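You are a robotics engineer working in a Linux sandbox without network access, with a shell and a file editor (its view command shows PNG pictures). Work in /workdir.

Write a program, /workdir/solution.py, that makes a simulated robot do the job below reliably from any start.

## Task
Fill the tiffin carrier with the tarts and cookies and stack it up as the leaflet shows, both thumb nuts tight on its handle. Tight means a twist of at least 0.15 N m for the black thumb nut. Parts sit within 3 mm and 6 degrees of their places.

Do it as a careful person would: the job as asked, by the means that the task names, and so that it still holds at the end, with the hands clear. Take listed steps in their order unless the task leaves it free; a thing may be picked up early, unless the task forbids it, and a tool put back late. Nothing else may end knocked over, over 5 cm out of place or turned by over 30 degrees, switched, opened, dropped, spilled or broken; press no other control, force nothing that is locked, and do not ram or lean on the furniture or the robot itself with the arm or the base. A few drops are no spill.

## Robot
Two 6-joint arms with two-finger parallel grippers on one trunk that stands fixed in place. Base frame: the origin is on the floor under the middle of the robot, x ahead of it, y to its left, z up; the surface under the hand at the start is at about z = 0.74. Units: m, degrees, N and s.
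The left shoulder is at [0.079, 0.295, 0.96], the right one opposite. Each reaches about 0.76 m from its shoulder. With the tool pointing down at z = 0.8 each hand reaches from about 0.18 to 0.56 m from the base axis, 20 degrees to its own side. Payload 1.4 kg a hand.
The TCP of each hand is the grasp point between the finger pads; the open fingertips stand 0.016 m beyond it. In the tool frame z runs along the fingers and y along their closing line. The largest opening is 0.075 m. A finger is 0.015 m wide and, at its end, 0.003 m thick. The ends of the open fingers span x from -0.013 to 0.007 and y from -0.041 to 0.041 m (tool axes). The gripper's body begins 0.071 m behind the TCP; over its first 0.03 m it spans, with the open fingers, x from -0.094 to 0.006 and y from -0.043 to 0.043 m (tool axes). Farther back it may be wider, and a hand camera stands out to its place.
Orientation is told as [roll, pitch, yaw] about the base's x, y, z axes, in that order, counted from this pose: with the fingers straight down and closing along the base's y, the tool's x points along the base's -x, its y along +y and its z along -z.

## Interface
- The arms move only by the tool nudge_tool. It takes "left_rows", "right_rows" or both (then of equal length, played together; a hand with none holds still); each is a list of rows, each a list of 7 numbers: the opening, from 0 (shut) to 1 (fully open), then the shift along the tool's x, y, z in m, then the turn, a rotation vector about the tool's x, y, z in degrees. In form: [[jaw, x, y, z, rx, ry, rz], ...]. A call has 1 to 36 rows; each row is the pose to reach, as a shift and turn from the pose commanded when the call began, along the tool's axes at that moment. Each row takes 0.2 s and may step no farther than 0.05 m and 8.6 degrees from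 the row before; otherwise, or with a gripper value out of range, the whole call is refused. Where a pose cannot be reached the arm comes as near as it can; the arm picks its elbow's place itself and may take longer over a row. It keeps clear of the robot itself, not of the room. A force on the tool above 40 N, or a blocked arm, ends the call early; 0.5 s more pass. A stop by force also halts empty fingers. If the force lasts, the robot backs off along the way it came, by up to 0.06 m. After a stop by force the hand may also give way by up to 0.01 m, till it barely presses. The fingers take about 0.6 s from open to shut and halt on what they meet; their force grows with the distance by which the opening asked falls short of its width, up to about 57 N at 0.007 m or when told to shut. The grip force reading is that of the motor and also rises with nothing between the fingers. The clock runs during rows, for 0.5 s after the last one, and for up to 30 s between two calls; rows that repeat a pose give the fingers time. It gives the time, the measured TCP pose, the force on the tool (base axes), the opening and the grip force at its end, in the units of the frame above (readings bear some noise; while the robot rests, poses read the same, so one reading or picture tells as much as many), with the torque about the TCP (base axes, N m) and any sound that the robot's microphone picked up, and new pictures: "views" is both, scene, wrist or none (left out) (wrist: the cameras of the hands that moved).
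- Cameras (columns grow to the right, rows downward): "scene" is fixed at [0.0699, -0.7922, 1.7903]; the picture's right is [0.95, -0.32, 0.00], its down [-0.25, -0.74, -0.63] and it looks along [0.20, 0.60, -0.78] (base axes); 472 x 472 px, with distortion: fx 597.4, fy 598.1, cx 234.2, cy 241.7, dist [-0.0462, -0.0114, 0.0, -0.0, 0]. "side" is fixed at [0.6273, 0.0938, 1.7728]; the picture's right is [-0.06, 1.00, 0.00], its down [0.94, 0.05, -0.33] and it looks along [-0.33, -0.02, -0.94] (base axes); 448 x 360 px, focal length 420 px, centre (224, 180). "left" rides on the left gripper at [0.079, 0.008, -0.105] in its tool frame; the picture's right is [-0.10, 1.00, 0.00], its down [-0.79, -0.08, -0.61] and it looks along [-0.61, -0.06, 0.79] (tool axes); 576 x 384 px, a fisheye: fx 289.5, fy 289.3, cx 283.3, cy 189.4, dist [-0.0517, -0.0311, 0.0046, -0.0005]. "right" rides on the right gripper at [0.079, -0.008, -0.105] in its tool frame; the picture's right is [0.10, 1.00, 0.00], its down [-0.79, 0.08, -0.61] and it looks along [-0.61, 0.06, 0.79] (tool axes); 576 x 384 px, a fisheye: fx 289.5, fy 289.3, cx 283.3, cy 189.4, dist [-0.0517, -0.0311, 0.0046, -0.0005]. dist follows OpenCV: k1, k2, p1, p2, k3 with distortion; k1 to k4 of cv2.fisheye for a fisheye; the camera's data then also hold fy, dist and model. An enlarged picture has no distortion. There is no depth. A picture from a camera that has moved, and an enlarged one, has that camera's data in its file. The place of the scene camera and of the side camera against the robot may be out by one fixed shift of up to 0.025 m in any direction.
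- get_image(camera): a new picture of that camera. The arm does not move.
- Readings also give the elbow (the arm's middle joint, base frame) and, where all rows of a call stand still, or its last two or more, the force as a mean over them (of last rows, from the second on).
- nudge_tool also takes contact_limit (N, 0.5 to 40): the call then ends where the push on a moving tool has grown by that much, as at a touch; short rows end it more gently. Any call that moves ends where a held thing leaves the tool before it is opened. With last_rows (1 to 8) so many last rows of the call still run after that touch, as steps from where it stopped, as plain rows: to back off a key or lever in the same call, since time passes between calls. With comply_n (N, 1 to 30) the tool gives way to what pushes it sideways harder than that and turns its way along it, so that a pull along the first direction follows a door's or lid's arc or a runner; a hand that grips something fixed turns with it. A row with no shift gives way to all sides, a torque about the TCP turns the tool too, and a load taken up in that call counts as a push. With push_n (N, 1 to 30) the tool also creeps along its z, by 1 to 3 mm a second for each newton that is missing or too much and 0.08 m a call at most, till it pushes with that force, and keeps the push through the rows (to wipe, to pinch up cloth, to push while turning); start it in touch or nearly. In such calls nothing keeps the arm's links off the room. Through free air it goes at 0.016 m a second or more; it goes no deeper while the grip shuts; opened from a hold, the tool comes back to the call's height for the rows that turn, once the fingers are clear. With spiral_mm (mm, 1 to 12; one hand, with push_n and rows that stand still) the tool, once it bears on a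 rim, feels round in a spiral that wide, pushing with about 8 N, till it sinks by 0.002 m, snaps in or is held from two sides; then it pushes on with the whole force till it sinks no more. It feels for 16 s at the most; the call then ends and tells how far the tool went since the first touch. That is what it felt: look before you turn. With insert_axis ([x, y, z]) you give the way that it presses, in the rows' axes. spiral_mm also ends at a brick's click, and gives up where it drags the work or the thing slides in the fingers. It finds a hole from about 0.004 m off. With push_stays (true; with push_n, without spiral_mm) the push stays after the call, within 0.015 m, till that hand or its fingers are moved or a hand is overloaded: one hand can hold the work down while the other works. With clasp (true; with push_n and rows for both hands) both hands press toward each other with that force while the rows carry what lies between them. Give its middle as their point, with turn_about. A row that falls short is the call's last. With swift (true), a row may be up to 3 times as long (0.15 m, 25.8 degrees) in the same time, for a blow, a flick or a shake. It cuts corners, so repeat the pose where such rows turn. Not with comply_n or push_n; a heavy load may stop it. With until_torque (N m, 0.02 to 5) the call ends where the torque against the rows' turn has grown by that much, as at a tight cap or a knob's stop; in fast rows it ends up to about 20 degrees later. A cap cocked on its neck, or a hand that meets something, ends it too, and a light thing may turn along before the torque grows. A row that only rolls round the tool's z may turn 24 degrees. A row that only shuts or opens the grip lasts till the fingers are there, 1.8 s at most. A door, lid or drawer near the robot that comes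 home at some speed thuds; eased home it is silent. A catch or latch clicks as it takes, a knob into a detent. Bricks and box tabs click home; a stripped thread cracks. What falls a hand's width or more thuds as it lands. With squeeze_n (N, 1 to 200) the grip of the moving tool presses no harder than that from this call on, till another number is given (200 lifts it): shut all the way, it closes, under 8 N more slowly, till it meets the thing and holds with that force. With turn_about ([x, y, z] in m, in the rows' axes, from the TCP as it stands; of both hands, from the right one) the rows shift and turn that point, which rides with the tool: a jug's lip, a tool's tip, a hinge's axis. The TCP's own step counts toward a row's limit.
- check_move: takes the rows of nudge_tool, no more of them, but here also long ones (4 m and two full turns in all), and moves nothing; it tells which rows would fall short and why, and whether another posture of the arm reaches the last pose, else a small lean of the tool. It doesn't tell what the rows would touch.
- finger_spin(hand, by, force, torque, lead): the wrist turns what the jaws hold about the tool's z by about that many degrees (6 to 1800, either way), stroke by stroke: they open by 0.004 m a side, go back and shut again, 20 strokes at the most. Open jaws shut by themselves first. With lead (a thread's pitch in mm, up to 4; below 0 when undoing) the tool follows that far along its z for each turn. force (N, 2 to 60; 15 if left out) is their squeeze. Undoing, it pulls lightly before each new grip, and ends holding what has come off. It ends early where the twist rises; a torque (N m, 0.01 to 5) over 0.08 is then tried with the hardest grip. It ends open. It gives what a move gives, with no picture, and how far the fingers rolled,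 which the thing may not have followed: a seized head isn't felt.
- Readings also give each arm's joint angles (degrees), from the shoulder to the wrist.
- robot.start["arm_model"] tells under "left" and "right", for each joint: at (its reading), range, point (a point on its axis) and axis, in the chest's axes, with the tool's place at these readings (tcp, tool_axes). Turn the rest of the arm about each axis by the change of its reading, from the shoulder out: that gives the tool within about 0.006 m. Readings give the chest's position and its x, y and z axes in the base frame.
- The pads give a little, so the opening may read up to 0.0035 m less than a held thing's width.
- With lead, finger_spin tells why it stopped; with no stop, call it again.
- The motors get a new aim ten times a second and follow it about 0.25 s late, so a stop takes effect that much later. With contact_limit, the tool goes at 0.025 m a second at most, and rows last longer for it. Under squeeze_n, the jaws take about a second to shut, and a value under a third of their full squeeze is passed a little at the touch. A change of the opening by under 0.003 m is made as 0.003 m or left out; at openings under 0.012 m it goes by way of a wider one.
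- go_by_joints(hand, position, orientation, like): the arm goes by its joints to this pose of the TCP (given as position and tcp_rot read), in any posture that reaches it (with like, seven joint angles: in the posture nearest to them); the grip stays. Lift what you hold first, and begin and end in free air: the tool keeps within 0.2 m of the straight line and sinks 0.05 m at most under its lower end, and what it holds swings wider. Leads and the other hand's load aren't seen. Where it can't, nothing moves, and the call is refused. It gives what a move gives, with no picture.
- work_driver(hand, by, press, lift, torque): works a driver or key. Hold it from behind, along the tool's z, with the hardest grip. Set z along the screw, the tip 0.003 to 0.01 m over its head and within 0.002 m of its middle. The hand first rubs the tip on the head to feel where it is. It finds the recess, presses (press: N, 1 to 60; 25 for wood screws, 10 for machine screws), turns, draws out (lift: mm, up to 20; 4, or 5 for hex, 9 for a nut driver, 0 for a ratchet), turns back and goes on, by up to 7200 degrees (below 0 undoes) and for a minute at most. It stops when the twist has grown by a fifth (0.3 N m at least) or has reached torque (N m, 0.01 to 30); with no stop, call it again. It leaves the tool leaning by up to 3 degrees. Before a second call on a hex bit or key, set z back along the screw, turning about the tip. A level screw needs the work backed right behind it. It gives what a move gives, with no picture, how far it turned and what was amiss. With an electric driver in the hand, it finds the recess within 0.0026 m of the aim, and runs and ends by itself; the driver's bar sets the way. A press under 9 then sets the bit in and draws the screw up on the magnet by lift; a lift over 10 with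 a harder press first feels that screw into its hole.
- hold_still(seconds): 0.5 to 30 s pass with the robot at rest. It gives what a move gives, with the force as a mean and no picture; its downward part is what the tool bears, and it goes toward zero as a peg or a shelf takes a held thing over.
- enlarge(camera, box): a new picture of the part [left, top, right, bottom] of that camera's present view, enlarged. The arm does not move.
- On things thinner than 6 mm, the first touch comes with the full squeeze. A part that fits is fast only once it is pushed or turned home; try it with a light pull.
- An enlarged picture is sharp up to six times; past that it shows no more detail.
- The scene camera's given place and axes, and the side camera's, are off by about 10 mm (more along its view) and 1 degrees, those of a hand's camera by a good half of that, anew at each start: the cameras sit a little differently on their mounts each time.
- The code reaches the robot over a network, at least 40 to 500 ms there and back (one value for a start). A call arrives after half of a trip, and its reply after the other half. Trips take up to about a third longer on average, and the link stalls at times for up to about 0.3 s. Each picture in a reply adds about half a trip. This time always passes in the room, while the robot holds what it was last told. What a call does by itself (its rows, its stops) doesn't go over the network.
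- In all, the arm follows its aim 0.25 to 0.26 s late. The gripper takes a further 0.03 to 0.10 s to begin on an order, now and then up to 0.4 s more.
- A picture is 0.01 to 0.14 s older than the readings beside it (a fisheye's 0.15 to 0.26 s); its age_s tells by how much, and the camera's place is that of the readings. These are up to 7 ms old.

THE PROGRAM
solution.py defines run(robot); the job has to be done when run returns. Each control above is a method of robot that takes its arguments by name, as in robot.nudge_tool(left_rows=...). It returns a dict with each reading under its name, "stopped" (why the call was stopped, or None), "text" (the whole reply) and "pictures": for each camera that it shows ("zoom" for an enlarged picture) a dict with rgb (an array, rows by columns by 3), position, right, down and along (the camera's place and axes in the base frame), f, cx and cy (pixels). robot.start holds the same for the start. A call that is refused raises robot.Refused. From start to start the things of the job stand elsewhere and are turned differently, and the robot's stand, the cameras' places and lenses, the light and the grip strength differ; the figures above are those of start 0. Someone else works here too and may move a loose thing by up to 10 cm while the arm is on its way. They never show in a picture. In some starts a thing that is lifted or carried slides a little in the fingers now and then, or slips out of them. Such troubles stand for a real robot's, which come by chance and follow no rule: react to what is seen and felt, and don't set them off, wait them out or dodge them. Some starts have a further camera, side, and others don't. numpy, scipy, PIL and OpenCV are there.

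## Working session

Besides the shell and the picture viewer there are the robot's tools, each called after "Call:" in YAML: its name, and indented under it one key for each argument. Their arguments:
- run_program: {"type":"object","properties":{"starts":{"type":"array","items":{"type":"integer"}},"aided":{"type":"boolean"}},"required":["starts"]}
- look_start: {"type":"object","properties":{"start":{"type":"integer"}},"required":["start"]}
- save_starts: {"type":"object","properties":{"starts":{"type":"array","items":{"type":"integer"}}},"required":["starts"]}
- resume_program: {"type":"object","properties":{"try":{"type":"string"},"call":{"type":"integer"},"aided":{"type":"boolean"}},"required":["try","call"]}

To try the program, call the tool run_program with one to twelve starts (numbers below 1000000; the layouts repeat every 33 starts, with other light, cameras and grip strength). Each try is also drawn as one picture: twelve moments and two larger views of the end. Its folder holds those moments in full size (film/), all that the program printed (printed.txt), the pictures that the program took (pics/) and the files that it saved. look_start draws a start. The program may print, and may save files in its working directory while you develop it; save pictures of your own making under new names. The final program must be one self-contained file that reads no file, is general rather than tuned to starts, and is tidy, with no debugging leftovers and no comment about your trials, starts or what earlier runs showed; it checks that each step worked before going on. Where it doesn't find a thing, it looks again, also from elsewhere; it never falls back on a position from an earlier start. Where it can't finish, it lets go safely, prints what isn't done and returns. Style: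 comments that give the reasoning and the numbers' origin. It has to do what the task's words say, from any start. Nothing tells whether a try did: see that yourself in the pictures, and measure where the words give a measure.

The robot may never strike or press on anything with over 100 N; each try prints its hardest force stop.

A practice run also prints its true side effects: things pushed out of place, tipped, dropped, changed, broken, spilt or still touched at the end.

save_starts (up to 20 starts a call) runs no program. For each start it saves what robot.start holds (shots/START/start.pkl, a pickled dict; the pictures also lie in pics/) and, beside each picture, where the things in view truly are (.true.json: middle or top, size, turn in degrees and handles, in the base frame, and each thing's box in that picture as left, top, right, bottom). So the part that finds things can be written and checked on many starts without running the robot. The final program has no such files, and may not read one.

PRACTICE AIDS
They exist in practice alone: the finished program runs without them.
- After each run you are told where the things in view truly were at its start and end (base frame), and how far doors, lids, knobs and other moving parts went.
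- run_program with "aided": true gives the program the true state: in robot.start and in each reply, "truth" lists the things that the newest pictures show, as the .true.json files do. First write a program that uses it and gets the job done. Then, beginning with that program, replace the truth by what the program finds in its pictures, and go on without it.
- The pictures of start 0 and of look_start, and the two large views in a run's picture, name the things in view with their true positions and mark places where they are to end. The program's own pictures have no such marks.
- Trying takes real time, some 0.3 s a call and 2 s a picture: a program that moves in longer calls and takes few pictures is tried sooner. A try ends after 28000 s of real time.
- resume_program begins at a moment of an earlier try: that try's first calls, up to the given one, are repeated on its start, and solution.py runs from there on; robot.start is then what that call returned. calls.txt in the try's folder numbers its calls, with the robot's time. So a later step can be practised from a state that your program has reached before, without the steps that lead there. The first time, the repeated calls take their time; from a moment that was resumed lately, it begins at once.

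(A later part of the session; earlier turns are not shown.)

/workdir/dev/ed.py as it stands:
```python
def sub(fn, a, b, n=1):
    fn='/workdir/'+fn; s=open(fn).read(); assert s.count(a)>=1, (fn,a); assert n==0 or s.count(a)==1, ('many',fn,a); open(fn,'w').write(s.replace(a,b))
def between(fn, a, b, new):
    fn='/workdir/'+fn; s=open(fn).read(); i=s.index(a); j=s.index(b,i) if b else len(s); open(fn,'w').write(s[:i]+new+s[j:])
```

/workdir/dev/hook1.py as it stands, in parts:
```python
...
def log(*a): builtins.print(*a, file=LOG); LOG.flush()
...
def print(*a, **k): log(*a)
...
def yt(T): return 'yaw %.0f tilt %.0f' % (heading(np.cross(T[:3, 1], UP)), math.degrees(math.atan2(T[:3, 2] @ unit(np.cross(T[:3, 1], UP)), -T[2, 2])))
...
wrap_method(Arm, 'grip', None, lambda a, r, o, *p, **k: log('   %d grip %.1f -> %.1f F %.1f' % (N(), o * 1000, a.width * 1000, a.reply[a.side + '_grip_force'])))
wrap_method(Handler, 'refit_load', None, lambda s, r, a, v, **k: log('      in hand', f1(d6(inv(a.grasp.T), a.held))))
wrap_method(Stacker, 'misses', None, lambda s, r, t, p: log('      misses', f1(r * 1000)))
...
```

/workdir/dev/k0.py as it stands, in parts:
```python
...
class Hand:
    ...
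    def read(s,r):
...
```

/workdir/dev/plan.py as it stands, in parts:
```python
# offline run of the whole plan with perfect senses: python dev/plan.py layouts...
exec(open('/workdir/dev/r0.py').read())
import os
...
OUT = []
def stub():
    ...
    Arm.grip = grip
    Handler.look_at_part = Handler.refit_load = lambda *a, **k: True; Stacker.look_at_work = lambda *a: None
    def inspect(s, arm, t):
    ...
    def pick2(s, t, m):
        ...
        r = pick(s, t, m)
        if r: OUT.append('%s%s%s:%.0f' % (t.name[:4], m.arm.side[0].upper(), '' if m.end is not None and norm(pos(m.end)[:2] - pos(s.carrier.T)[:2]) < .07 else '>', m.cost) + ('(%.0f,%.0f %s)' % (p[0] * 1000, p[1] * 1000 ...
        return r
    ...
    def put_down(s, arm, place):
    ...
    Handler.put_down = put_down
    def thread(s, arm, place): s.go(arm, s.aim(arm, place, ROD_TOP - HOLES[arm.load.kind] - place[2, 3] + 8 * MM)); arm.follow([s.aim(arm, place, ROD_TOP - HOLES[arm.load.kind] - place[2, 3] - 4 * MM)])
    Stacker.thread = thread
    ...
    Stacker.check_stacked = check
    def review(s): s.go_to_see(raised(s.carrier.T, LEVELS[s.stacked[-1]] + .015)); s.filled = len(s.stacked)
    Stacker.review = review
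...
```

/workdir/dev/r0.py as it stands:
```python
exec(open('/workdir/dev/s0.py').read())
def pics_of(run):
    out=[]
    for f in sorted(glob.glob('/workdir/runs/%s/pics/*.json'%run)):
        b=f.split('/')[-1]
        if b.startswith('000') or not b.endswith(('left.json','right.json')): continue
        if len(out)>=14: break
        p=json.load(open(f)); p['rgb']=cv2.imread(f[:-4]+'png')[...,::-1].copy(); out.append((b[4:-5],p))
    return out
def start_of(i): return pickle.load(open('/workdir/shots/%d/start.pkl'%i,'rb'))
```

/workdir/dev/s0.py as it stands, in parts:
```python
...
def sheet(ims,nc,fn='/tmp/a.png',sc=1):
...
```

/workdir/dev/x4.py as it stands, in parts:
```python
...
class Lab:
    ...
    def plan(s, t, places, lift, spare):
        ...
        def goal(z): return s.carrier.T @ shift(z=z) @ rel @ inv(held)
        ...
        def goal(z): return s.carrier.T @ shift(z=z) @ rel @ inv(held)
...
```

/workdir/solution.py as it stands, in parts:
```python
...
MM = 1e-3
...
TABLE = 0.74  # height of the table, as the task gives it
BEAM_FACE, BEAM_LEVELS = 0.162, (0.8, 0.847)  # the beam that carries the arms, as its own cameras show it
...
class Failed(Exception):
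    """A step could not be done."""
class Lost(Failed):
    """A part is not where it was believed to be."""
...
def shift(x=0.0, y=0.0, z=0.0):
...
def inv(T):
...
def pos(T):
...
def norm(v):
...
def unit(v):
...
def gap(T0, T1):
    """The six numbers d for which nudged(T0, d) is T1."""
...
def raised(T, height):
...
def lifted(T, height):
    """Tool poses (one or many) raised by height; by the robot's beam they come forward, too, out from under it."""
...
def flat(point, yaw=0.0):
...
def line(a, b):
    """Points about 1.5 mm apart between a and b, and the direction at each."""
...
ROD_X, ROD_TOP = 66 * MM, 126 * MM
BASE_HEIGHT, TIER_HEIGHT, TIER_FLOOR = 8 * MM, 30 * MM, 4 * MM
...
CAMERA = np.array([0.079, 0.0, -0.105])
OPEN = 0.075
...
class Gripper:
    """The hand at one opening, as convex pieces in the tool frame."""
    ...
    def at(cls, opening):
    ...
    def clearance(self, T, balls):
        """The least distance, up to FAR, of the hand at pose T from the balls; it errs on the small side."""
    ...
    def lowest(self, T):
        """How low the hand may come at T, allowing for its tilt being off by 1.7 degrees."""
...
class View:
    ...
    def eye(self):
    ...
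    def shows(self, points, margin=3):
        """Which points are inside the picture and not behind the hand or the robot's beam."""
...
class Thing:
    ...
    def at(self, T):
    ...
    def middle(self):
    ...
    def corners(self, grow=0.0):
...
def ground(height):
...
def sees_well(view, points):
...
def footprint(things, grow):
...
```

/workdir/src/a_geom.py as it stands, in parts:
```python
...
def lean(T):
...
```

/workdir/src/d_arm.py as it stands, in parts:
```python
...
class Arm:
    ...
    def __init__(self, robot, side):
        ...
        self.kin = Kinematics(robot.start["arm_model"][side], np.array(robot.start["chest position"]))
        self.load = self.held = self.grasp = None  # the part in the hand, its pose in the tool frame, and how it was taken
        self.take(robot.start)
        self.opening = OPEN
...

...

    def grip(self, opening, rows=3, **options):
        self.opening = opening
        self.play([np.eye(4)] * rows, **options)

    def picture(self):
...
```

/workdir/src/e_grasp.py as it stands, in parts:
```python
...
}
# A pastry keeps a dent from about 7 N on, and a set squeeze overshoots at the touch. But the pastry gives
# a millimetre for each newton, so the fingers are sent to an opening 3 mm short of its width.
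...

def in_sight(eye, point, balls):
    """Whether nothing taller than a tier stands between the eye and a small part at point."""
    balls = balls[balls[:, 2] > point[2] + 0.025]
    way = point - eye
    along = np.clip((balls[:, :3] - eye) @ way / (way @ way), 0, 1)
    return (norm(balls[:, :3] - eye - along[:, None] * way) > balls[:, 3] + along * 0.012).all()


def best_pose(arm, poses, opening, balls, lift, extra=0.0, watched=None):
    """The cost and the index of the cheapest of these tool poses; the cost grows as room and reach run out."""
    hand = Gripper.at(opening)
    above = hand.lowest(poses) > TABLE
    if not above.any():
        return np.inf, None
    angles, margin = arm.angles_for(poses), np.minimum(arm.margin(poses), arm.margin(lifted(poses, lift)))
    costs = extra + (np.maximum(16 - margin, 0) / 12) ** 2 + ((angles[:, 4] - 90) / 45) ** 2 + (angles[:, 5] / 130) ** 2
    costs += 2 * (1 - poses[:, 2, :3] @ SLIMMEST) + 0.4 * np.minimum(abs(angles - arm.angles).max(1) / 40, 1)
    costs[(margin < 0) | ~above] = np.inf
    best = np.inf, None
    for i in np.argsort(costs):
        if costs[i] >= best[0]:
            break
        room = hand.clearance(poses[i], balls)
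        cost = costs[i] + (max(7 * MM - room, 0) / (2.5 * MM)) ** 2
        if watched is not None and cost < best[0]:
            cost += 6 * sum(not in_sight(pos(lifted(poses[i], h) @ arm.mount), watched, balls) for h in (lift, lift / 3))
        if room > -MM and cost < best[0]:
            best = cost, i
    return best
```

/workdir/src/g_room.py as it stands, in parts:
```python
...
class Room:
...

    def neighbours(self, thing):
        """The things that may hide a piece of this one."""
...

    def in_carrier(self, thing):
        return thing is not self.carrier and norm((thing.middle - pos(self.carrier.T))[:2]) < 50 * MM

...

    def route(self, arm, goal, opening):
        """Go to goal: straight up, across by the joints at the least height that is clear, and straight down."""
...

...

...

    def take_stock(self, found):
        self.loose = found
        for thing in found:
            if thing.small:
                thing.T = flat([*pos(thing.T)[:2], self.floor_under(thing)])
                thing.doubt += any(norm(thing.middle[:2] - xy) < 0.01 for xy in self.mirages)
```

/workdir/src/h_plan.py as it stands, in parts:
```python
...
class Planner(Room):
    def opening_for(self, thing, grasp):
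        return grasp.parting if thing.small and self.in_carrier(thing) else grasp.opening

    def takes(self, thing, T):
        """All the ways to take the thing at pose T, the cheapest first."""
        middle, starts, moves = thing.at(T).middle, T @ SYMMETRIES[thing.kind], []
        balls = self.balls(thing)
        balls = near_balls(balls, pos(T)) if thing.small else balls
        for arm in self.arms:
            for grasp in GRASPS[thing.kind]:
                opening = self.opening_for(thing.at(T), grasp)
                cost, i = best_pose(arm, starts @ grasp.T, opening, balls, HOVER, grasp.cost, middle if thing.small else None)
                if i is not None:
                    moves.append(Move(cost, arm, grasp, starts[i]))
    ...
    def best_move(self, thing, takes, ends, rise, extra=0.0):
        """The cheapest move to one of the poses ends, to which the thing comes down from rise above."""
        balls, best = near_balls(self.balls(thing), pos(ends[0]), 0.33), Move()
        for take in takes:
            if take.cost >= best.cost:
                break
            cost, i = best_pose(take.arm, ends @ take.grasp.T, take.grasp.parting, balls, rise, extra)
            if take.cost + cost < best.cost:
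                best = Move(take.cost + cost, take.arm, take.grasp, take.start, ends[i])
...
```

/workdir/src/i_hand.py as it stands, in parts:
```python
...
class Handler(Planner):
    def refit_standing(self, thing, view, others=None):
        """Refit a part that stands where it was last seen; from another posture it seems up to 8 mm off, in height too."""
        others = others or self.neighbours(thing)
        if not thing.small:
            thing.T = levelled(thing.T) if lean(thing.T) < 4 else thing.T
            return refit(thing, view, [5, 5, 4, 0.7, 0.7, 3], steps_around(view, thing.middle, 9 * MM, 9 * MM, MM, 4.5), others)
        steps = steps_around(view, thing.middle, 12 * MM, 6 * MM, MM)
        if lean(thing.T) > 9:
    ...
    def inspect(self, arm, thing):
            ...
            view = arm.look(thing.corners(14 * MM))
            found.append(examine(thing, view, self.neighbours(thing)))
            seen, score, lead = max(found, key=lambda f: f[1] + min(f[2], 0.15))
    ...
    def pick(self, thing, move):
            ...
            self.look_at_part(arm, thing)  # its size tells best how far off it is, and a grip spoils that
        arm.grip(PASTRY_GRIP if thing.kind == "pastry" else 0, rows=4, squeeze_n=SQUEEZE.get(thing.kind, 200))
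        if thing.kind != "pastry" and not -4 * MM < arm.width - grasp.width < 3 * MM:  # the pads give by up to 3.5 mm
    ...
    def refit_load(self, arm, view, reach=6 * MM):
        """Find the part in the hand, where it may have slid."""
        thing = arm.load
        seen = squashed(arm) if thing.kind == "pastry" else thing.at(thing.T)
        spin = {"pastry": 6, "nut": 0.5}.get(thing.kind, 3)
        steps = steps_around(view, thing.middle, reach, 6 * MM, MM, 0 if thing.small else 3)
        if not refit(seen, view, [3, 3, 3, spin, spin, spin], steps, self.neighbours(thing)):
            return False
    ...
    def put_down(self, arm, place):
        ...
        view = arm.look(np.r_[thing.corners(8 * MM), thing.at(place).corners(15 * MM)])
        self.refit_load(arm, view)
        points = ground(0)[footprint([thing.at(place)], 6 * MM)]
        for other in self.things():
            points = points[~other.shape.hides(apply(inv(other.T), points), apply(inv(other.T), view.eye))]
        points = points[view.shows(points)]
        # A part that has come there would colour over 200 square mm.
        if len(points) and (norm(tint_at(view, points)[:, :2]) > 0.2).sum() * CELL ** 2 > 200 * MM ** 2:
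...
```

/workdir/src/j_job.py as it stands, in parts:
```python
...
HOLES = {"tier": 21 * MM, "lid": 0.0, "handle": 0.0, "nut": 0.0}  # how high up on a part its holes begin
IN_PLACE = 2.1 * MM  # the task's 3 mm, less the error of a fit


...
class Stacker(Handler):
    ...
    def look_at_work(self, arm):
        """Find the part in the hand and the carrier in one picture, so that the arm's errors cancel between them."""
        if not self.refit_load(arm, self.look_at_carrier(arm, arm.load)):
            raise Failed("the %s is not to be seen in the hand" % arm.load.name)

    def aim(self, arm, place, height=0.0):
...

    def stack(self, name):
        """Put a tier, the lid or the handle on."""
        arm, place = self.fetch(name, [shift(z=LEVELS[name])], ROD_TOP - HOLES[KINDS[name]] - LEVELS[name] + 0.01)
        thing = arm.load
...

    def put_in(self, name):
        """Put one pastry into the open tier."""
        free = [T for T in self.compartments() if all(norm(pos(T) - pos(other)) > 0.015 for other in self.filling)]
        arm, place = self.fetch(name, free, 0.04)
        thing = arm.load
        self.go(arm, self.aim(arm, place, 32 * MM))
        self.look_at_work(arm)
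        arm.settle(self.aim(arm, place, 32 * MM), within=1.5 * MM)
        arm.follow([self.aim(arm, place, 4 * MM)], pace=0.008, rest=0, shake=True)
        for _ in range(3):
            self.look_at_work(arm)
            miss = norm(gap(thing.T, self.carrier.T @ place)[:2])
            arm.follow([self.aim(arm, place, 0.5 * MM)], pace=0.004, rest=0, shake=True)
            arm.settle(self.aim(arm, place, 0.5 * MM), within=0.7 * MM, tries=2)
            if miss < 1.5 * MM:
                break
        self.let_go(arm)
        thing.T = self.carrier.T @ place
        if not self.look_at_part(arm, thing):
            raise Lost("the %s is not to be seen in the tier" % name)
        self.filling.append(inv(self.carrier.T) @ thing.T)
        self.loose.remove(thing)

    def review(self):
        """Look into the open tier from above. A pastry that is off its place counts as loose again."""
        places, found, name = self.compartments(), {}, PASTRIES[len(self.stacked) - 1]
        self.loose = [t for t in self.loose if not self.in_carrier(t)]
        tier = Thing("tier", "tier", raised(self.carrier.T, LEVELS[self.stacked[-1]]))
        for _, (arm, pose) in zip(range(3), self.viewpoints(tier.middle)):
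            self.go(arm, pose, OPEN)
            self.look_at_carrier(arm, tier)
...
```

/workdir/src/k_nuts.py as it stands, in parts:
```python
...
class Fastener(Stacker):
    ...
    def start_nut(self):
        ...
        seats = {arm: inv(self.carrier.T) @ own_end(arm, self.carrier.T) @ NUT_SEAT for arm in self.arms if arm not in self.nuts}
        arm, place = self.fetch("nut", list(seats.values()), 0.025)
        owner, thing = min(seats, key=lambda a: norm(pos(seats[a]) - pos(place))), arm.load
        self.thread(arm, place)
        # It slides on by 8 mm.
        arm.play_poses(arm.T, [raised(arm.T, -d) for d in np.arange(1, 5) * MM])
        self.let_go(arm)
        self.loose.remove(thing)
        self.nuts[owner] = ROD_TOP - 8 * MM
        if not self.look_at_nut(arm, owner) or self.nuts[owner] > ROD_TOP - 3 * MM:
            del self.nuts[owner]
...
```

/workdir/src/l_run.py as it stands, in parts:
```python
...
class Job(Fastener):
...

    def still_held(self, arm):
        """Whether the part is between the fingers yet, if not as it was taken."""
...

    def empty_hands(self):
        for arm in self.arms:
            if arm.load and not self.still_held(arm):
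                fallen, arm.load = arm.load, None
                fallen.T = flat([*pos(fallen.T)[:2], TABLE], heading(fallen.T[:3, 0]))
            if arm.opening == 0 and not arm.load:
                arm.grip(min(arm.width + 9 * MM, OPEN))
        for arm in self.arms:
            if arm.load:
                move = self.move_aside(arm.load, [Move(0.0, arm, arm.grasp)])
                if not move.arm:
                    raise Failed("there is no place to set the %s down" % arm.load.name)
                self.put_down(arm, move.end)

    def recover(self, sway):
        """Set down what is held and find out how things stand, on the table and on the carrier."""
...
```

View /tmp/a.png

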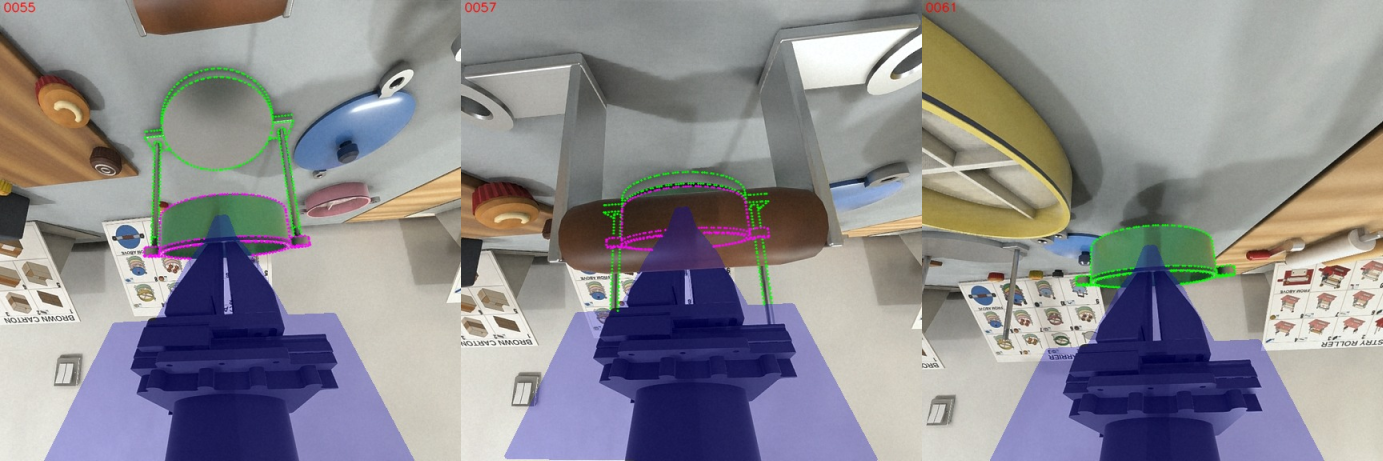

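```bash
cd /workdir && cp -r src /tmp/src039 && grep -h -A12 " pick \(green\|yellow\|pink\|base\|lid\|handle\|nut\)" runs/039_start*/log.txt | grep "pick\|grip 0.0" | awk '/pick/{n=$3} /grip/{a[n]=a[n]" "$5} END{for(k in a) print k, a[k]}'
cat > /tmp/e1.py <<'EOF'
import sys; sys.path.insert(0,'/workdir/dev')
from ed import *
# ---- arm
sub('src/d_arm.py', '''        self.load = self.held = self.grasp = None  # the part in the hand, its pose in the tool frame, and how it was taken
''', '''        self.load = self.held = None  # the part in the hand, and its pose in the tool frame
        self.grasp = self.origin = None  # how it was taken, and from where
''')
sub('src/d_arm.py', '''    def grip(self, opening, rows=3, **options):
        self.opening = opening
        self.play([np.eye(4)] * rows, **options)
''', '''    def press(self, depth):
        """Lower the aim by depth, so that the hand bears on what it meets; a depth below 0 takes that back."""
        self.play_poses(self.T, [raised(self.T, -depth * k / 4) for k in range(1, 5)])

    def grip(self, opening, **options):
        self.opening = opening
        self.play([np.eye(4)] * 3, **options)

    def holds(self):
        """Whether the part keeps the shut fingers apart; they give, and so does a pastry."""
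        return 0.4 * self.grasp.width < self.width < self.grasp.width + 3 * MM
''')
# ---- grasps
between('src/e_grasp.py', '# A pastry keeps a dent', 'ROUND = ', '''# A pastry keeps a dent from about 7 N on. A set squeeze is passed at the touch; measured, that is least near 1.8 N.
SQUEEZE = {"nut": 30, "pastry": 1.8}  # any other part gets 200 N, which lifts the limit
''')
between('src/e_grasp.py', 'def in_sight', None, '''def in_sight(eye, point, balls):
    """Whether nothing but a tier's wall or a low neighbour stands between the eye and a point."""
    balls = balls[(balls[:, 2] > point[2] + 0.025) | (norm(balls[:, :3] - point) > 0.08)]
    way = point - eye
    along = np.clip((balls[:, :3] - eye) @ way / (way @ way), 0, 1)
    return (norm(balls[:, :3] - eye - along[:, None] * way) > balls[:, 3] + along * 0.012).all()


def slant_cost(poses):
    """On the carrier a small part is steered by a look down on it, which fails as the camera's line of sight flattens."""
    return (np.maximum(np.degrees(np.arccos(poses[:, 2, :3] @ unit(CAMERA))) - 50, 0) / 7) ** 2


def best_pose(arm, poses, opening, balls, lift, extra=0.0, watched=None):
    """The cost and the index of the cheapest of these tool poses; the cost grows as room, reach and sight run out.

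    The hand comes down from lift above, and has to see the point watched, or else what lies between its fingers.
    """
    hand = Gripper.at(opening)
    above = hand.lowest(poses) > TABLE
    if not above.any():
        return np.inf, None
    angles, margin = arm.angles_for(poses), np.minimum(arm.margin(poses), arm.margin(lifted(poses, lift)))
    costs = extra + (np.maximum(16 - margin, 0) / 12) ** 2 + ((angles[:, 4] - 90) / 45) ** 2 + (angles[:, 5] / 130) ** 2
    costs += 2 * (1 - poses[:, 2, :3] @ SLIMMEST) + 0.4 * np.minimum(abs(angles - arm.angles).max(1) / 40, 1)
    costs[(margin < 0) | ~above] = np.inf
    best = np.inf, None
    for i in np.argsort(costs):
        if costs[i] >= best[0]:
            break
        T, room = poses[i], hand.clearance(poses[i], balls)
        cost = costs[i] + (max(7 * MM - room, 0) / (2.5 * MM)) ** 2
        if room > -MM and cost < best[0]:
            # Only the fingertips are steered by eye, so what stands farther from them gets twice the berth.
            beyond = balls[(norm(balls[:, :3] - pos(T)) > 0.05) & (balls[:, 0] > BEAM_FACE)]
            cost += (max(14 * MM - hand.clearance(T, beyond), 0) / (5 * MM)) ** 2
            point = pos(T) if watched is None else watched
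            cost += 6 * sum(not in_sight(pos(lifted(T, h) @ arm.mount), point, balls) for h in (min(lift, 0.045), 0.0))
            best = min(best, (cost, i), key=lambda option: option[0])
    return best


''')
# ---- room
between('src/g_room.py', '    def neighbours', '    def in_carrier', '''    def neighbours(self, thing, view):
        """The things that may hide a piece of this one in the view."""
        sight = line(view.eye, thing.middle)[0]
        return [t for t in self.things(thing) if norm(sight - t.middle).min() < t.shape.radius + thing.shape.radius]

''')
between('src/g_room.py', '    def route', '    def go(', '''    def way_to(self, arm, goal, opening, berth):
        """Three legs of poses: straight up, across by the joints at the least height that is clear, and straight down."""
        start, load, balls = arm.T, arm.load, self.balls(arm.load)
        balls[len(BODY):, 3] += berth
        hands = {Gripper.at(arm.width), Gripper.at(arm.width if load else opening)}

        def clear(T):
            if any(hand.lowest(T) < TABLE + 0.02 or hand.clearance(T, near_balls(balls, pos(T))) < 0.012 for hand in hands):
                return False
            if not load:
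                return True
            there = load.at(T @ arm.held)
            under, own = balls[norm(balls[:, :2] - there.middle[:2]) < load.shape.radius + 0.015 + berth], there.balls()
            return (under[:, 2] + under[:, 3]).max(initial=TABLE) + 0.012 < (own[:, 2] - own[:, 3]).min()

        for height in np.arange(min(start[2, 3], goal[2, 3]), 1.1, 0.015):
            up, down = ([arm.within_reach(lifted(T, h)) for h in np.arange(0, max(height - T[2, 3], 0) + 0.01, 0.015)]
                        for T in (start, goal))
            a, b = arm.angles_for(up[-1]), arm.angles_for(down[-1])
            across = [arm.pose_at(angles) for angles in np.linspace(a, b, 2 + int(abs(b - a).max() / 2.5))]
            if all(map(clear, across)):
                return up[1:], across[1:], down[-2::-1]

    def route(self, arm, goal, opening):
        """Go to goal leg by leg, since the arm cuts corners. It sags on the way, so things get 12 mm more berth if they can."""
        legs = self.way_to(arm, goal, opening, 0.012) or self.way_to(arm, goal, opening, 0.0)
        if not legs:
            raise Failed("there is no clear way for the %s hand" % arm.side)
        for k, leg in enumerate(legs):
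            last = not any(legs[k + 1:])
            if leg and not arm.follow(leg[:-1] + [goal] if last else leg, rest=0, shake=last):
                raise Failed("the %s hand was stopped on its way: %s" % (arm.side, arm.reply["stopped"]))
            arm.opening = opening  # the fingers spread only once they are up

''')
between('src/g_room.py', '    def take_stock', None, '''    def take_stock(self, found):
        for thing in found:
            if thing.small:
                thing.T = flat([*pos(thing.T)[:2], self.floor_under(thing)])
                thing.doubt += any(norm(thing.middle[:2] - xy) < 0.01 for xy in self.mirages)
        # The carrier may hide a part from the lookouts, so one that was there is kept in mind till a close look rules it out.
        for known in self.loose:
            again = any(norm(t.middle - known.middle) < 0.02 if known.small else t.name == known.name for t in found)
            if known.doubt <= SURE and not again and not self.in_carrier(known):
                known.doubt = SURE
                found.append(known)
        self.loose = found


''')
# ---- planner
sub('src/h_plan.py', '''        middle, starts, moves = thing.at(T).middle, T @ SYMMETRIES[thing.kind], []
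        balls = self.balls(thing)
        balls = near_balls(balls, pos(T)) if thing.small else balls
''', '''        starts, moves, inside = T @ SYMMETRIES[thing.kind], [], self.on_carrier(thing, T)
        balls = self.balls(thing)
        balls = near_balls(balls, pos(T)) if thing.small else balls
''')
sub('src/h_plan.py', '''                opening = self.opening_for(thing.at(T), grasp)
                cost, i = best_pose(arm, starts @ grasp.T, opening, balls, HOVER, grasp.cost, middle if thing.small else None)
''', '''                poses, opening = starts @ grasp.T, self.opening_for(thing.at(T), grasp)
                cost, i = best_pose(arm, poses, opening, balls, HOVER, grasp.cost + (slant_cost(poses) if inside else 0))
''')
sub('src/h_plan.py', '''    def opening_for(self, thing, grasp):
        return grasp.parting if thing.small and self.in_carrier(thing) else grasp.opening
''', '''    def on_carrier(self, thing, T):
        """Whether T is a small part's place in a tier or on a rod."""
        return thing.small and norm((pos(T) - pos(self.carrier.T))[:2]) < ROD_X + 5 * MM

    def opening_for(self, thing, grasp):
        return grasp.parting if self.on_carrier(thing, thing.T) else grasp.opening
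''')
sub('src/h_plan.py', '''        balls, best = near_balls(self.balls(thing), pos(ends[0]), 0.33), Move()
''', '''        balls, inside, best = near_balls(self.balls(thing), pos(ends[0]), 0.33), self.on_carrier(thing, ends[0]), Move()
''')
sub('src/h_plan.py', '''            cost, i = best_pose(take.arm, ends @ take.grasp.T, take.grasp.parting, balls, rise, extra)
''', '''            poses = ends @ take.grasp.T
            cost, i = best_pose(take.arm, poses, take.grasp.parting, balls, rise, extra + (slant_cost(poses) if inside else 0))
''')
# ---- hand
sub('src/i_hand.py', "others = others or self.neighbours(thing)", "others = others or self.neighbours(thing, view)")
sub('src/i_hand.py', "examine(thing, view, self.neighbours(thing))", "examine(thing, view, self.neighbours(thing, view))")
sub('src/i_hand.py', '''                if not thing.small:
                    raise Lost("the %s is not at its place" % thing.name)
''', '''                if not thing.small:
                    self.loose = [t for t in self.loose if t is not thing]
                    raise Lost("the %s is not at its place" % thing.name)
''')
between('src/i_hand.py', '        arm.grip(PASTRY_GRIP', '        thing = arm.load\n        seen = squashed', '''        arm.grasp, arm.origin = grasp, thing.T
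        arm.grip(0, squeeze_n=SQUEEZE.get(thing.kind, 200))
        if not arm.holds():
            arm.grip(self.opening_for(thing, grasp))
            raise Failed("the fingers did not close on the %s" % thing.name)
        arm.load, arm.held = thing, inv(arm.T) @ thing.T
        arm.follow([lifted(arm.T, HOVER)], pace=0.012)
        self.check_load(arm, arm.look(thing.corners(10 * MM)))
        return True

    def check_load(self, arm, view):
        """See that the part is in the hand, and how; where something hides it, the fingers still feel it."""
        if not arm.holds():
            raise Lost("the %s is no longer in the hand" % arm.load.name)
        self.refit_load(arm, view, 6 * MM) or self.refit_load(arm, view, 12 * MM)

    def refit_load(self, arm, view, reach):
        """Find the part in the hand, where it may have slid by up to reach."""
''')
sub('src/i_hand.py', "steps, self.neighbours(thing)):", "steps, self.neighbours(thing, view)):")
sub('src/i_hand.py', '''        self.refit_load(arm, view)
        points = ground(0)[footprint([thing.at(place)], 6 * MM)]
''', '''        self.check_load(arm, view)
        points = ground(0)[footprint([thing.at(place)], 6 * MM) & self.bare]
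''')
sub('src/i_hand.py', "points = points[view.shows(points)]\n        # A part", "points = points[sees_well(view, points)]\n        # A part")
# ---- job
sub('src/j_job.py', '''        if not self.refit_load(arm, self.look_at_carrier(arm, arm.load)):
            raise Failed("the %s is not to be seen in the hand" % arm.load.name)
''', '''        self.check_load(arm, self.look_at_carrier(arm, arm.load))
''')
between('src/j_job.py', '    def thread', '    def stack(', '''    def hover(self, arm, place, height):
        """Bring the part in the hand straight over its place; the arm gets there up to 8 mm off, and its camera tells how."""
        self.go(arm, self.aim(arm, place, height))
        self.look_at_work(arm)
        arm.settle(self.aim(arm, place, height), within=1.5 * MM, tries=2)

    def thread(self, arm, place):
        """Get the part's holes over the tips of the rods."""
        thing = arm.load
        tips = ROD_TOP - HOLES[thing.kind] - place[2, 3]
        self.hover(arm, place, ROD_TOP - place[2, 3] + BERTH)
        for attempt in range(8):
            arm.follow([self.aim(arm, place, tips + 4 * MM)], pace=0.008, rest=0, shake=True)
            for _ in range(3):
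                self.look_at_work(arm)
                miss = norm(self.misses(thing, place)[:, :2]).max()
                arm.settle(self.aim(arm, place, tips + 3 * MM), within=0.6 * MM, tries=2)
                if miss < 1.2 * MM:
                    break
            # Press 7 mm past the tips: friction swallows 2, and the rest would take 6 N. A circling that dies away finds a hole just missed.
            radius = 3 * MM if thing.small else min(attempt, 2) * MM
            start, d = arm.T, gap(thing.T, self.carrier.T @ raised(place, tips - 7 * MM))[:3]
            circles = radius * np.r_[0, 0, 0.6, np.linspace(1, 0.15, 16 if radius else 2), 0]
            arm.play_poses(start, [shift(*d * min(1, (k + 1) / 3)) @ shift(r * math.cos(1.1 * k), r * math.sin(1.1 * k)) @ start
                                   for k, r in enumerate(circles)])
            self.look_at_work(arm)
            if self.misses(thing, place)[:, 2].max() < -2 * MM:
                # A part that is on the rods follows a little farther; one that only seemed so stays behind or slips aside.
                arm.press(4 * MM)
                d[2] -= 4 * MM
                self.look_at_work(arm)
                misses = self.misses(thing, place)
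                if misses[:, 2].max() < -4.5 * MM and norm(misses[:, :2]).max() < 4 * MM:
                    return
            arm.press(d[2])
        raise Failed("the %s would not go onto the rods" % thing.name)

''')
sub('src/j_job.py', "ROD_TOP - HOLES[KINDS[name]] - LEVELS[name] + 0.01)", "ROD_TOP - LEVELS[name] + BERTH)")
sub('src/j_job.py', "IN_PLACE = 2.1 * MM  # the task's 3 mm, less the error of a fit\n", """BERTH = 13 * MM  # a part is brought over the carrier so high above what it could strike
IN_PLACE = 1.8 * MM  # the task's 3 mm, less twice the error of a fit
""")
between('src/j_job.py', '    def put_in', '    def review', '''    def put_in(self, name):
        """Put one pastry into the open tier."""
        free = [T for T in self.compartments() if all(norm(pos(T) - pos(other)) > 0.015 for other in self.filling)]
        height = TIER_HEIGHT - TIER_FLOOR + BERTH
        arm, place = self.fetch(name, free, height)
        thing = arm.load
        self.hover(arm, place, height)
        # One camera can't tell how far off the pastry in the hand is, but once it stands on the floor, that height does.
        # So it is pressed down lightly and looked at, and if need be eased up and set again.
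        for k, depth in enumerate((7.5 * MM, 6 * MM, 6 * MM)):
            if k:
                arm.press(-6 * MM)
            arm.follow([self.aim(arm, place, 3 * MM)], pace=0.008, rest=0, shake=True)
            arm.settle(self.aim(arm, place, 3 * MM), within=0.6 * MM, tries=2)
            arm.press(depth)
            view, seen = self.look_at_carrier(arm, thing), squashed(arm)
            if not (arm.holds() and self.refit_standing(seen, view, self.neighbours(thing, view))):
                break
            thing.T, arm.held = seen.T, inv(arm.T) @ seen.T
            if norm(gap(thing.T, self.carrier.T @ place)[:2]) < 1.1 * MM:
                break
        self.let_go(arm)
        thing.T = self.carrier.T @ place
        if self.look_at_part(arm, thing):
            self.filling.append(inv(self.carrier.T) @ thing.T)
            self.loose.remove(thing)
        else:
            self.review()

''')
sub('src/k_nuts.py', '''        # It slides on by 8 mm.
        arm.play_poses(arm.T, [raised(arm.T, -d) for d in np.arange(1, 5) * MM])
        self.let_go(arm)
        self.loose.remove(thing)
        self.nuts[owner] = ROD_TOP - 8 * MM
''', '''        self.let_go(arm)
        self.loose.remove(thing)
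        self.nuts[owner] = ROD_TOP - 8 * MM  # it slides on so far
''')
sub('src/k_nuts.py', 'self.fetch("nut", list(seats.values()), 0.025)', 'self.fetch("nut", list(seats.values()), ROD_TOP - LEVELS["nut"] + BERTH)')
between('src/l_run.py', '    def still_held', '    def recover', '''    def empty_hands(self):
        for arm in self.arms:
            if arm.load:
                arm.grip(0)  # time for the fingers to close if the part has gone
                if not arm.holds():
                    self.loose, arm.load = [t for t in self.loose if t is not arm.load], None
            if arm.opening == 0 and not arm.load:
                arm.grip(min(arm.width + 9 * MM, OPEN))
        for arm in self.arms:
            if arm.load:
                self.check_load(arm, arm.look(arm.load.corners(15 * MM)))
                move = self.move_aside(arm.load, [Move(0.0, arm, arm.grasp)])
                self.put_down(arm, move.end if move.arm else arm.origin)

''')
EOF
python /tmp/e1.py && ./build.sh && python -m pyflakes solution.py 2>/dev/null | head; sed -n 60,200p dev/plan.py
```

```text
base  5.5 5.6 5.7 5.6
nut  23.1 22.4 22.7 22.9 22.5 22.7 23.1 22.7 22.8 22.6 22.6 22.6
lid  18.9 18.7 18.9 18.7 18.9 18.8 18.7
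yellow  2.1 2.4 2.3 2.0 2.2 2.1 2.2 2.0 1.9 2.1 2.2 2.0
pink  2.4 2.3 2.0 2.0 2.1 2.0 2.1
handle  57.0 57.2 57.2 57.0 57.2 57.2
green  2.4 2.3 2.0 2.2 2.1 2.2 2.0 2.2 2.2 2.1 2.2 2.2
CUR = {}
if __name__ == '__main__':
    ids = [int(a) for a in sys.argv[1:]]; Js = [surveyed(i) for i in ids]; stub()
    for i, J in zip(ids, Js):
        OUT.clear(); t0 = time.time(); tr = CUR["tr"] = truth(i); errs = []
        for t in tr:
            n = NAMES.get(t['name']) or ('base' if 'base' in t['name'] else t['name'].split()[0]); c = [x for x in (J.carrier, *J.loose) if x.name == n]
            e = min([norm(x.middle[:2] - t['centre'][:2]) for x in c] + [9]) * 1000
            if e > 14: errs.append('%s missed' % n)
        counts = [int(sum(t.name == n and t.doubt < SURE for t in J.loose)) for n in (*PASTRIES, 'nut', 'lid', 'handle')]
        try:
            while J.open_steps(): J.open_steps()[0][1]()
        except Failed as e: OUT.append('FAILED %s %s' % (e, [(t.name, (pos(t.T)[:2] * 1000).round().tolist()) for t in J.loose if t.name in str(e)]))
        print(i, counts if counts != [4, 4, 4, 2, 1, 1] else '', errs or '', ' '.join(OUT), '%.0fs' % (time.time() - t0), flush=True)
```

```bash
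cd /workdir && cat > /tmp/e2.py <<'EOF'
import sys; sys.path.insert(0,'/workdir/dev')
from ed import *
between('src/j_job.py', '            arm.follow([self.aim(arm, place, tips + 4 * MM)]', '            # Press 7 mm', '''            arm.follow([self.aim(arm, place, tips + 3 * MM)], pace=0.008, rest=0, shake=True)
            for _ in range(3):
                arm.settle(self.aim(arm, place, tips + 3 * MM), within=0.6 * MM, tries=2)
                self.look_at_work(arm)
                if norm(self.misses(thing, place)[:, :2]).max() < 0.9 * MM:
                    break
''')
sub('src/i_hand.py', '''        self.refit_load(arm, view, 6 * MM) or self.refit_load(arm, view, 12 * MM)
''', '''        if not self.refit_load(arm, view, 6 * MM):
            self.refit_load(arm, view, 12 * MM)
''')
sub('dev/hook1.py', "lambda s, r, a, v, **k: log('      in hand'", "lambda s, r, a, v, *p, **k: log('      in hand'")
sub('dev/plan.py', "Handler.look_at_part = Handler.refit_load = lambda *a, **k: True;", "Handler.look_at_part = Handler.refit_load = Handler.refit_standing = Handler.look_at_carrier = lambda *a, **k: True; Room.neighbours = lambda *a: []; Arm.press = lambda *a: None;")
sub('dev/plan.py', "self.aim", "self.aim") if False else None
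sub('dev/plan.py', "s.go(arm, s.aim(arm, place, ROD_TOP - HOLES[arm.load.kind] - place[2, 3] + 8 * MM))", "s.go(arm, s.aim(arm, place, ROD_TOP - place[2, 3] + BERTH))")
sub('dev/plan.py', """if r: OUT.append('%s%s%s:%.0f' % (t.name[:4], m.arm.side[0].upper(), '' if m.end is not None and norm(pos(m.end)[:2] - pos(s.carrier.T)[:2]) < .07 else '>', m.cost)""",
"""if r: OUT.append('%s%s%s:%.0f' % (t.name[:2], m.arm.side[0].upper(), 't' + yt(m.end @ m.grasp.T).split()[-1] if m.end is not None and norm(pos(m.end)[:2] - pos(s.carrier.T)[:2]) < .07 and t.name != 'base' else '>', m.cost)""")
sub('dev/plan.py', "if m.cost > 14 else", "if m.cost > 24 else")
sub('dev/plan.py', "        try:\n            while J.open", "        b0 = pos(J.carrier.T)\n        try:\n            while J.open")
sub('dev/plan.py', "print(i, counts", "print(i, (b0[:2] * 1000).round(), (pos(J.carrier.T)[:2] * 1000).round() if norm(pos(J.carrier.T) - b0) > .001 else '', counts")
EOF
python /tmp/e2.py; ls /tmp/J*.pkl | wc -l; export OMP_NUM_THREADS=1; (python dev/plan.py $(seq 0 2 32) > /tmp/p0.txt 2>&1 & python dev/plan.py $(seq 1 2 31) > /tmp/p1.txt 2>&1; wait); cat /tmp/p0.txt /tmp/p1.txt | sort -n
```

```text
8
Still running in the background as job /tmp/bash_jobs.1000/47a51fb914a9 (pid 16775).
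```

```bash
cd /workdir && ls runs/*/e_*.pkl | wc -l; grep -H "examine" runs/039_start*/log.txt | grep -i choc | sed 's/runs.039_start//; s/.log.txt://' | awk '{ if ($10>12 || $14<0.1 || $12<0.45) print}' | cut -c1-130 | head -70
```

```text
923
33   382 examine chocolate doubt 0.19 -> chocolate lean 80 score 0.74 lead 0.19 d 0.7 0.1 7.4 (1.0s)
34   120 examine pineapple doubt 0.07 -> chocolate lean 84 score -0.28 lead 0.01 d 6.6 14.6 -15.7 (0.4s)
34   124 examine pineapple doubt 0.07 -> chocolate lean 180 score -0.29 lead 0.05 d 13.1 -4.1 -2.8 (0.5s)
34   163 examine pineapple doubt 0.00 -> chocolate lean 157 score -0.01 lead 0.05 d -8.1 10.7 0.4 (0.5s)
34   164 examine pineapple doubt 0.00 -> chocolate lean 154 score 0.00 lead 0.00 d 11.2 8.2 -1.6 (0.6s)
34   330 examine chocolate doubt 0.05 -> chocolate lean 1 score 0.55 lead 0.02 d -1.8 -3.1 9.7 (0.5s)
34   579 examine cashew doubt 0.00 -> chocolate lean 174 score 0.58 lead 0.05 d -0.8 -1.0 -0.6 (1.4s)
35   292 examine chocolate doubt 0.02 -> chocolate lean 1 score 0.57 lead 0.06 d -1.9 1.0 2.7 (0.4s)
35   294 examine chocolate doubt 0.02 -> chocolate lean 1 score 0.50 lead 0.02 d -4.4 -0.1 1.8 (0.4s)
35   298 examine chocolate doubt 0.02 -> chocolate lean 0 score 0.48 lead 0.03 d -0.2 -4.3 8.1 (0.4s)
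35   350 examine chocolate doubt 0.07 -> chocolate lean 2 score 0.48 lead 0.03 d -3.8 0.3 4.2 (1.0s)
38   198 examine pineapple doubt 0.00 -> chocolate lean 179 score -0.26 lead 0.01 d -11.1 1.8 1.1 (0.5s)
38   202 examine pineapple doubt 0.00 -> chocolate lean 155 score -0.29 lead 0.01 d 4.8 8.3 1.2 (0.7s)
38   241 examine pineapple doubt 0.00 -> chocolate lean 157 score 0.04 lead 0.07 d 7.5 9.1 2.9 (0.4s)
38   328 examine chocolate doubt 0.04 -> chocolate lean 25 score 0.71 lead 0.23 d -1.0 -2.0 9.5 (1.1s)
38   554 examine cashew doubt 0.00 -> chocolate lean 155 score 0.02 lead 0.03 d 7.1 -5.4 4.2 (1.8s)
38   555 examine cashew doubt 0.00 -> chocolate lean 88 score 0.02 lead 0.01 d 14.1 11.6 1.2 (1.1s)
38   556 examine cashew doubt 0.00 -> chocolate lean 156 score 0.09 lead 0.00 d 7.1 -19.9 2.5 (2.1s)
41   306 examine pineapple doubt 0.00 -> chocolate lean 80 score 0.07 lead 0.04 d -9.2 16.2 -2.5 (1.0s)
41   387 examine pineapple doubt 0.00 -> chocolate lean 155 score 0.04 lead 0.00 d 8.7 9.9 -5.0 (1.8s)
41   475 examine pineapple doubt 0.00 -> chocolate lean 80 score 0.08 lead 0.02 d -8.0 16.4 3.6 (1.2s)
41   627 examine pineapple doubt 0.00 -> chocolate lean 157 score 0.05 lead 0.06 d -9.0 -10.0 -0.5 (2.2s)
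41   703 examine chocolate doubt 0.03 -> chocolate lean 177 score 0.43 lead 0.07 d 4.0 5.2 3.5 (1.7s)
44   113 examine pineapple doubt 0.05 -> chocolate lean 80 score -0.13 lead 0.02 d 3.2 -4.5 10.5 (0.6s)
44   116 examine pineapple doubt 0.05 -> chocolate lean 155 score -0.30 lead 0.01 d 17.7 12.3 5.7 (0.6s)
44   155 examine pineapple doubt 0.00 -> chocolate lean 81 score 0.10 lead 0.03 d -3.0 16.0 3.1 (1.4s)
44   156 examine pineapple doubt 0.00 -> chocolate lean 81 score 0.13 lead 0.10 d -2.9 16.8 -3.4 (0.9s)
44   246 examine pineapple doubt 0.00 -> chocolate lean 82 score 0.15 lead 0.10 d -2.3 15.7 3.8 (0.4s)
44   317 examine pineapple doubt 0.00 -> chocolate lean 82 score 0.16 lead 0.11 d -2.0 15.8 3.3 (0.8s)
44   385 examine pineapple doubt 0.00 -> chocolate lean 82 score 0.16 lead 0.10 d -2.2 15.7 4.2 (1.0s)
44   550 examine chocolate doubt 0.00 -> chocolate lean 82 score 0.01 lead 0.00 d 4.1 5.2 1.2 (1.5s)
44   551 examine chocolate doubt 0.00 -> pineapple lean 85 score 0.16 lead 0.04 d -10.9 -13.5 -5.9 (2.3s)
44   552 examine chocolate doubt 0.00 -> chocolate lean 85 score 0.06 lead 0.11 d -2.6 -14.2 -5.8 (1.6s)
44   553 examine chocolate doubt 0.00 -> chocolate lean 85 score 0.08 lead 0.02 d 7.5 -13.1 -2.6 (1.1s)
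44   556 examine chocolate doubt 0.00 -> pineapple lean 84 score 0.11 lead 0.07 d 13.8 -8.5 -3.6 (1.5s)
44   557 examine chocolate doubt 0.00 -> chocolate lean 87 score 0.14 lead 0.11 d -13.8 -9.9 -4.8 (1.7s)
44   558 examine chocolate doubt 0.00 -> chocolate lean 87 score 0.03 lead 0.03 d -10.4 -3.7 -6.1 (2.1s)
44   559 examine chocolate doubt 0.00 -> chocolate lean 81 score -0.00 lead 0.03 d 15.6 -3.5 -3.3 (2.1s)
44   563 examine chocolate doubt 0.00 -> chocolate lean 157 score 0.07 lead 0.07 d -10.2 8.7 -0.7 (0.7s)
44   564 examine chocolate doubt 0.00 -> chocolate lean 160 score 0.08 lead 0.06 d 5.5 7.7 0.1 (1.5s)
44   565 examine chocolate doubt 0.00 -> chocolate lean 155 score 0.07 lead 0.00 d -8.9 -9.8 2.9 (0.7s)
44   566 examine chocolate doubt 0.00 -> chocolate lean 156 score 0.14 lead 0.09 d 8.0 17.3 -5.1 (0.8s)
44   568 examine chocolate doubt 0.01 -> chocolate lean 2 score 0.49 lead 0.01 d 5.6 3.5 -3.2 (0.5s)
44   621 examine chocolate doubt 0.00 -> chocolate lean 152 score 0.00 lead 0.03 d -6.0 -14.0 -3.0 (0.5s)
44   622 examine chocolate doubt 0.00 -> chocolate lean 86 score 0.11 lead 0.10 d -13.5 -10.3 -4.2 (0.6s)
44   623 examine chocolate doubt 0.00 -> chocolate lean 84 score -0.01 lead 0.01 d -10.8 -3.3 -5.7 (0.4s)
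44   624 examine chocolate doubt 0.00 -> chocolate lean 154 score -0.01 lead 0.00 d 10.4 -4.7 -4.6 (0.9s)
44   627 examine chocolate doubt 0.00 -> pineapple lean 80 score 0.01 lead 0.01 d 12.5 -10.0 6.5 (0.4s)
44   628 examine chocolate doubt 0.00 -> pineapple lean 83 score 0.13 lead 0.05 d -12.0 -12.9 -5.9 (0.4s)
44   629 examine chocolate doubt 0.00 -> chocolate lean 84 score 0.07 lead 0.11 d -3.2 -14.3 -6.1 (0.4s)
44   630 examine chocolate doubt 0.00 -> chocolate lean 150 score 0.06 lead 0.01 d 4.7 15.7 -2.2 (0.5s)
44   633 examine chocolate doubt 0.00 -> chocolate lean 159 score 0.07 lead 0.03 d -10.2 8.8 -1.0 (0.4s)
44   634 examine chocolate doubt 0.00 -> chocolate lean 156 score 0.03 lead 0.01 d 5.4 10.3 0.7 (0.6s)
44   635 examine chocolate doubt 0.00 -> chocolate lean 156 score 0.08 lead 0.04 d -8.8 -9.9 2.5 (0.4s)
44   636 examine chocolate doubt 0.00 -> chocolate lean 155 score 0.12 lead 0.07 d 8.1 17.4 -5.8 (0.5s)
44   638 examine chocolate doubt 0.03 -> chocolate lean 2 score 0.46 lead 0.01 d 7.0 2.3 -3.0 (0.4s)
44   693 examine chocolate doubt 0.00 -> chocolate lean 82 score 0.00 lead 0.01 d 4.2 -15.7 8.7 (1.0s)
44   694 examine chocolate doubt 0.00 -> pineapple lean 85 score 0.14 lead 0.13 d -11.3 -13.1 -6.1 (1.0s)
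44   695 examine chocolate doubt 0.00 -> chocolate lean 84 score 0.05 lead 0.09 d -2.5 -14.3 -6.5 (0.7s)
44   696 examine chocolate doubt 0.00 -> chocolate lean 85 score 0.07 lead 0.02 d 8.2 -13.2 -2.8 (0.7s)
44   699 examine chocolate doubt 0.00 -> pineapple lean 84 score 0.11 lead 0.08 d 13.3 -9.0 -5.2 (0.4s)
44   700 examine chocolate doubt 0.00 -> chocolate lean 86 score 0.12 lead 0.09 d -13.4 -10.3 -4.9 (0.4s)
44   701 examine chocolate doubt 0.00 -> chocolate lean 83 score 0.04 lead 0.03 d -11.2 -6.1 -3.7 (0.5s)
44   702 examine chocolate doubt 0.00 -> chocolate lean 86 score -0.00 lead 0.01 d 14.0 -2.3 -7.4 (0.6s)
44   706 examine chocolate doubt 0.00 -> chocolate lean 158 score 0.06 lead 0.04 d -10.2 8.9 -1.1 (0.8s)
44   707 examine chocolate doubt 0.00 -> chocolate lean 159 score 0.06 lead 0.00 d 5.6 7.7 -0.4 (0.8s)
44   708 examine chocolate doubt 0.00 -> chocolate lean 155 score 0.06 lead 0.01 d -8.9 -9.8 3.0 (0.6s)
44   709 examine chocolate doubt 0.00 -> chocolate lean 158 score 0.13 lead 0.05 d 7.9 16.8 -5.0 (0.8s)
44   711 examine chocolate doubt 0.03 -> chocolate lean 162 score 0.50 lead 0.01 d 4.5 3.4 -5.4 (0.8s)
44   713 examine chocolate doubt 0.03 -> chocolate lean 24 score 0.49 lead 0.12 d -6.1 5.3 -10.8 (0.6s)
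```

```bash
cd /workdir && cat > dev/ex.py <<'EOF'
exec(open('/workdir/dev/s0.py').read())
def load_e(fn):
    thing, d, others, r = pickle.load(open(fn, 'rb'))
    v = View.__new__(View); v.__dict__.update(d); v.log = np.log(v.rgb.astype(np.float32) + 14)
    return thing, v, others, r
def crop(v, t, size=150, draw=False):
    u = v.project(t.middle); s = norm(v.project(t.middle + v.T[:3, 0] * .022) - u)
    im = v.rgb.copy()
    if draw:
        for a in v.project(apply(t.T, t.outline(v, spacing=6)[0])): cv2.circle(im, tuple(np.round(a * 16).astype(int)), 20, (0, 255, 0), -1, cv2.LINE_AA, 4)
    k = size / (2 * s); M = np.array([[k, 0, size / 2 - k * u[0]], [0, k, size / 2 - k * u[1]]])
    return cv2.warpAffine(im, M, (size, size), flags=cv2.INTER_AREA)
def text(im, *L):
    im = im.copy()
    for k, l in enumerate(L): cv2.putText(im, l, (2, 11 + 12 * k), 0, .38, (255, 255, 0), 1, cv2.LINE_AA)
    return im
EOF
cat > /tmp/t1.py <<'EOF'
exec(open('/workdir/dev/ex.py').read())
C = []
for fn in sorted(glob.glob('/workdir/runs/*/e_*.pkl')):
    try: thing, v, others, r = load_e(fn)
    except Exception as e: continue
    if r[0].name == 'chocolate' and r[1] > .3: C.append((fn, r[1], r[2], lean(r[0].T), math.degrees(math.acos(unit(v.eye - r[0].middle)[2])), crop(v, r[0])))
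pickle.dump(C, open('/tmp/choc.pkl', 'wb')); print(len(C))
B = [(i, c) for i, c in enumerate(C) if c[2] < .1 or c[3] > 12]
print(len(B)); sheet([text(c[5], '%d s%.2f l%.2f' % (i, c[1], c[2]), 'lean %.0f v %.0f' % (c[3], c[4])) for i, c in B[:60]], 10)
EOF
OMP_NUM_THREADS=1 python /tmp/t1.py
```

```text
239
59
```

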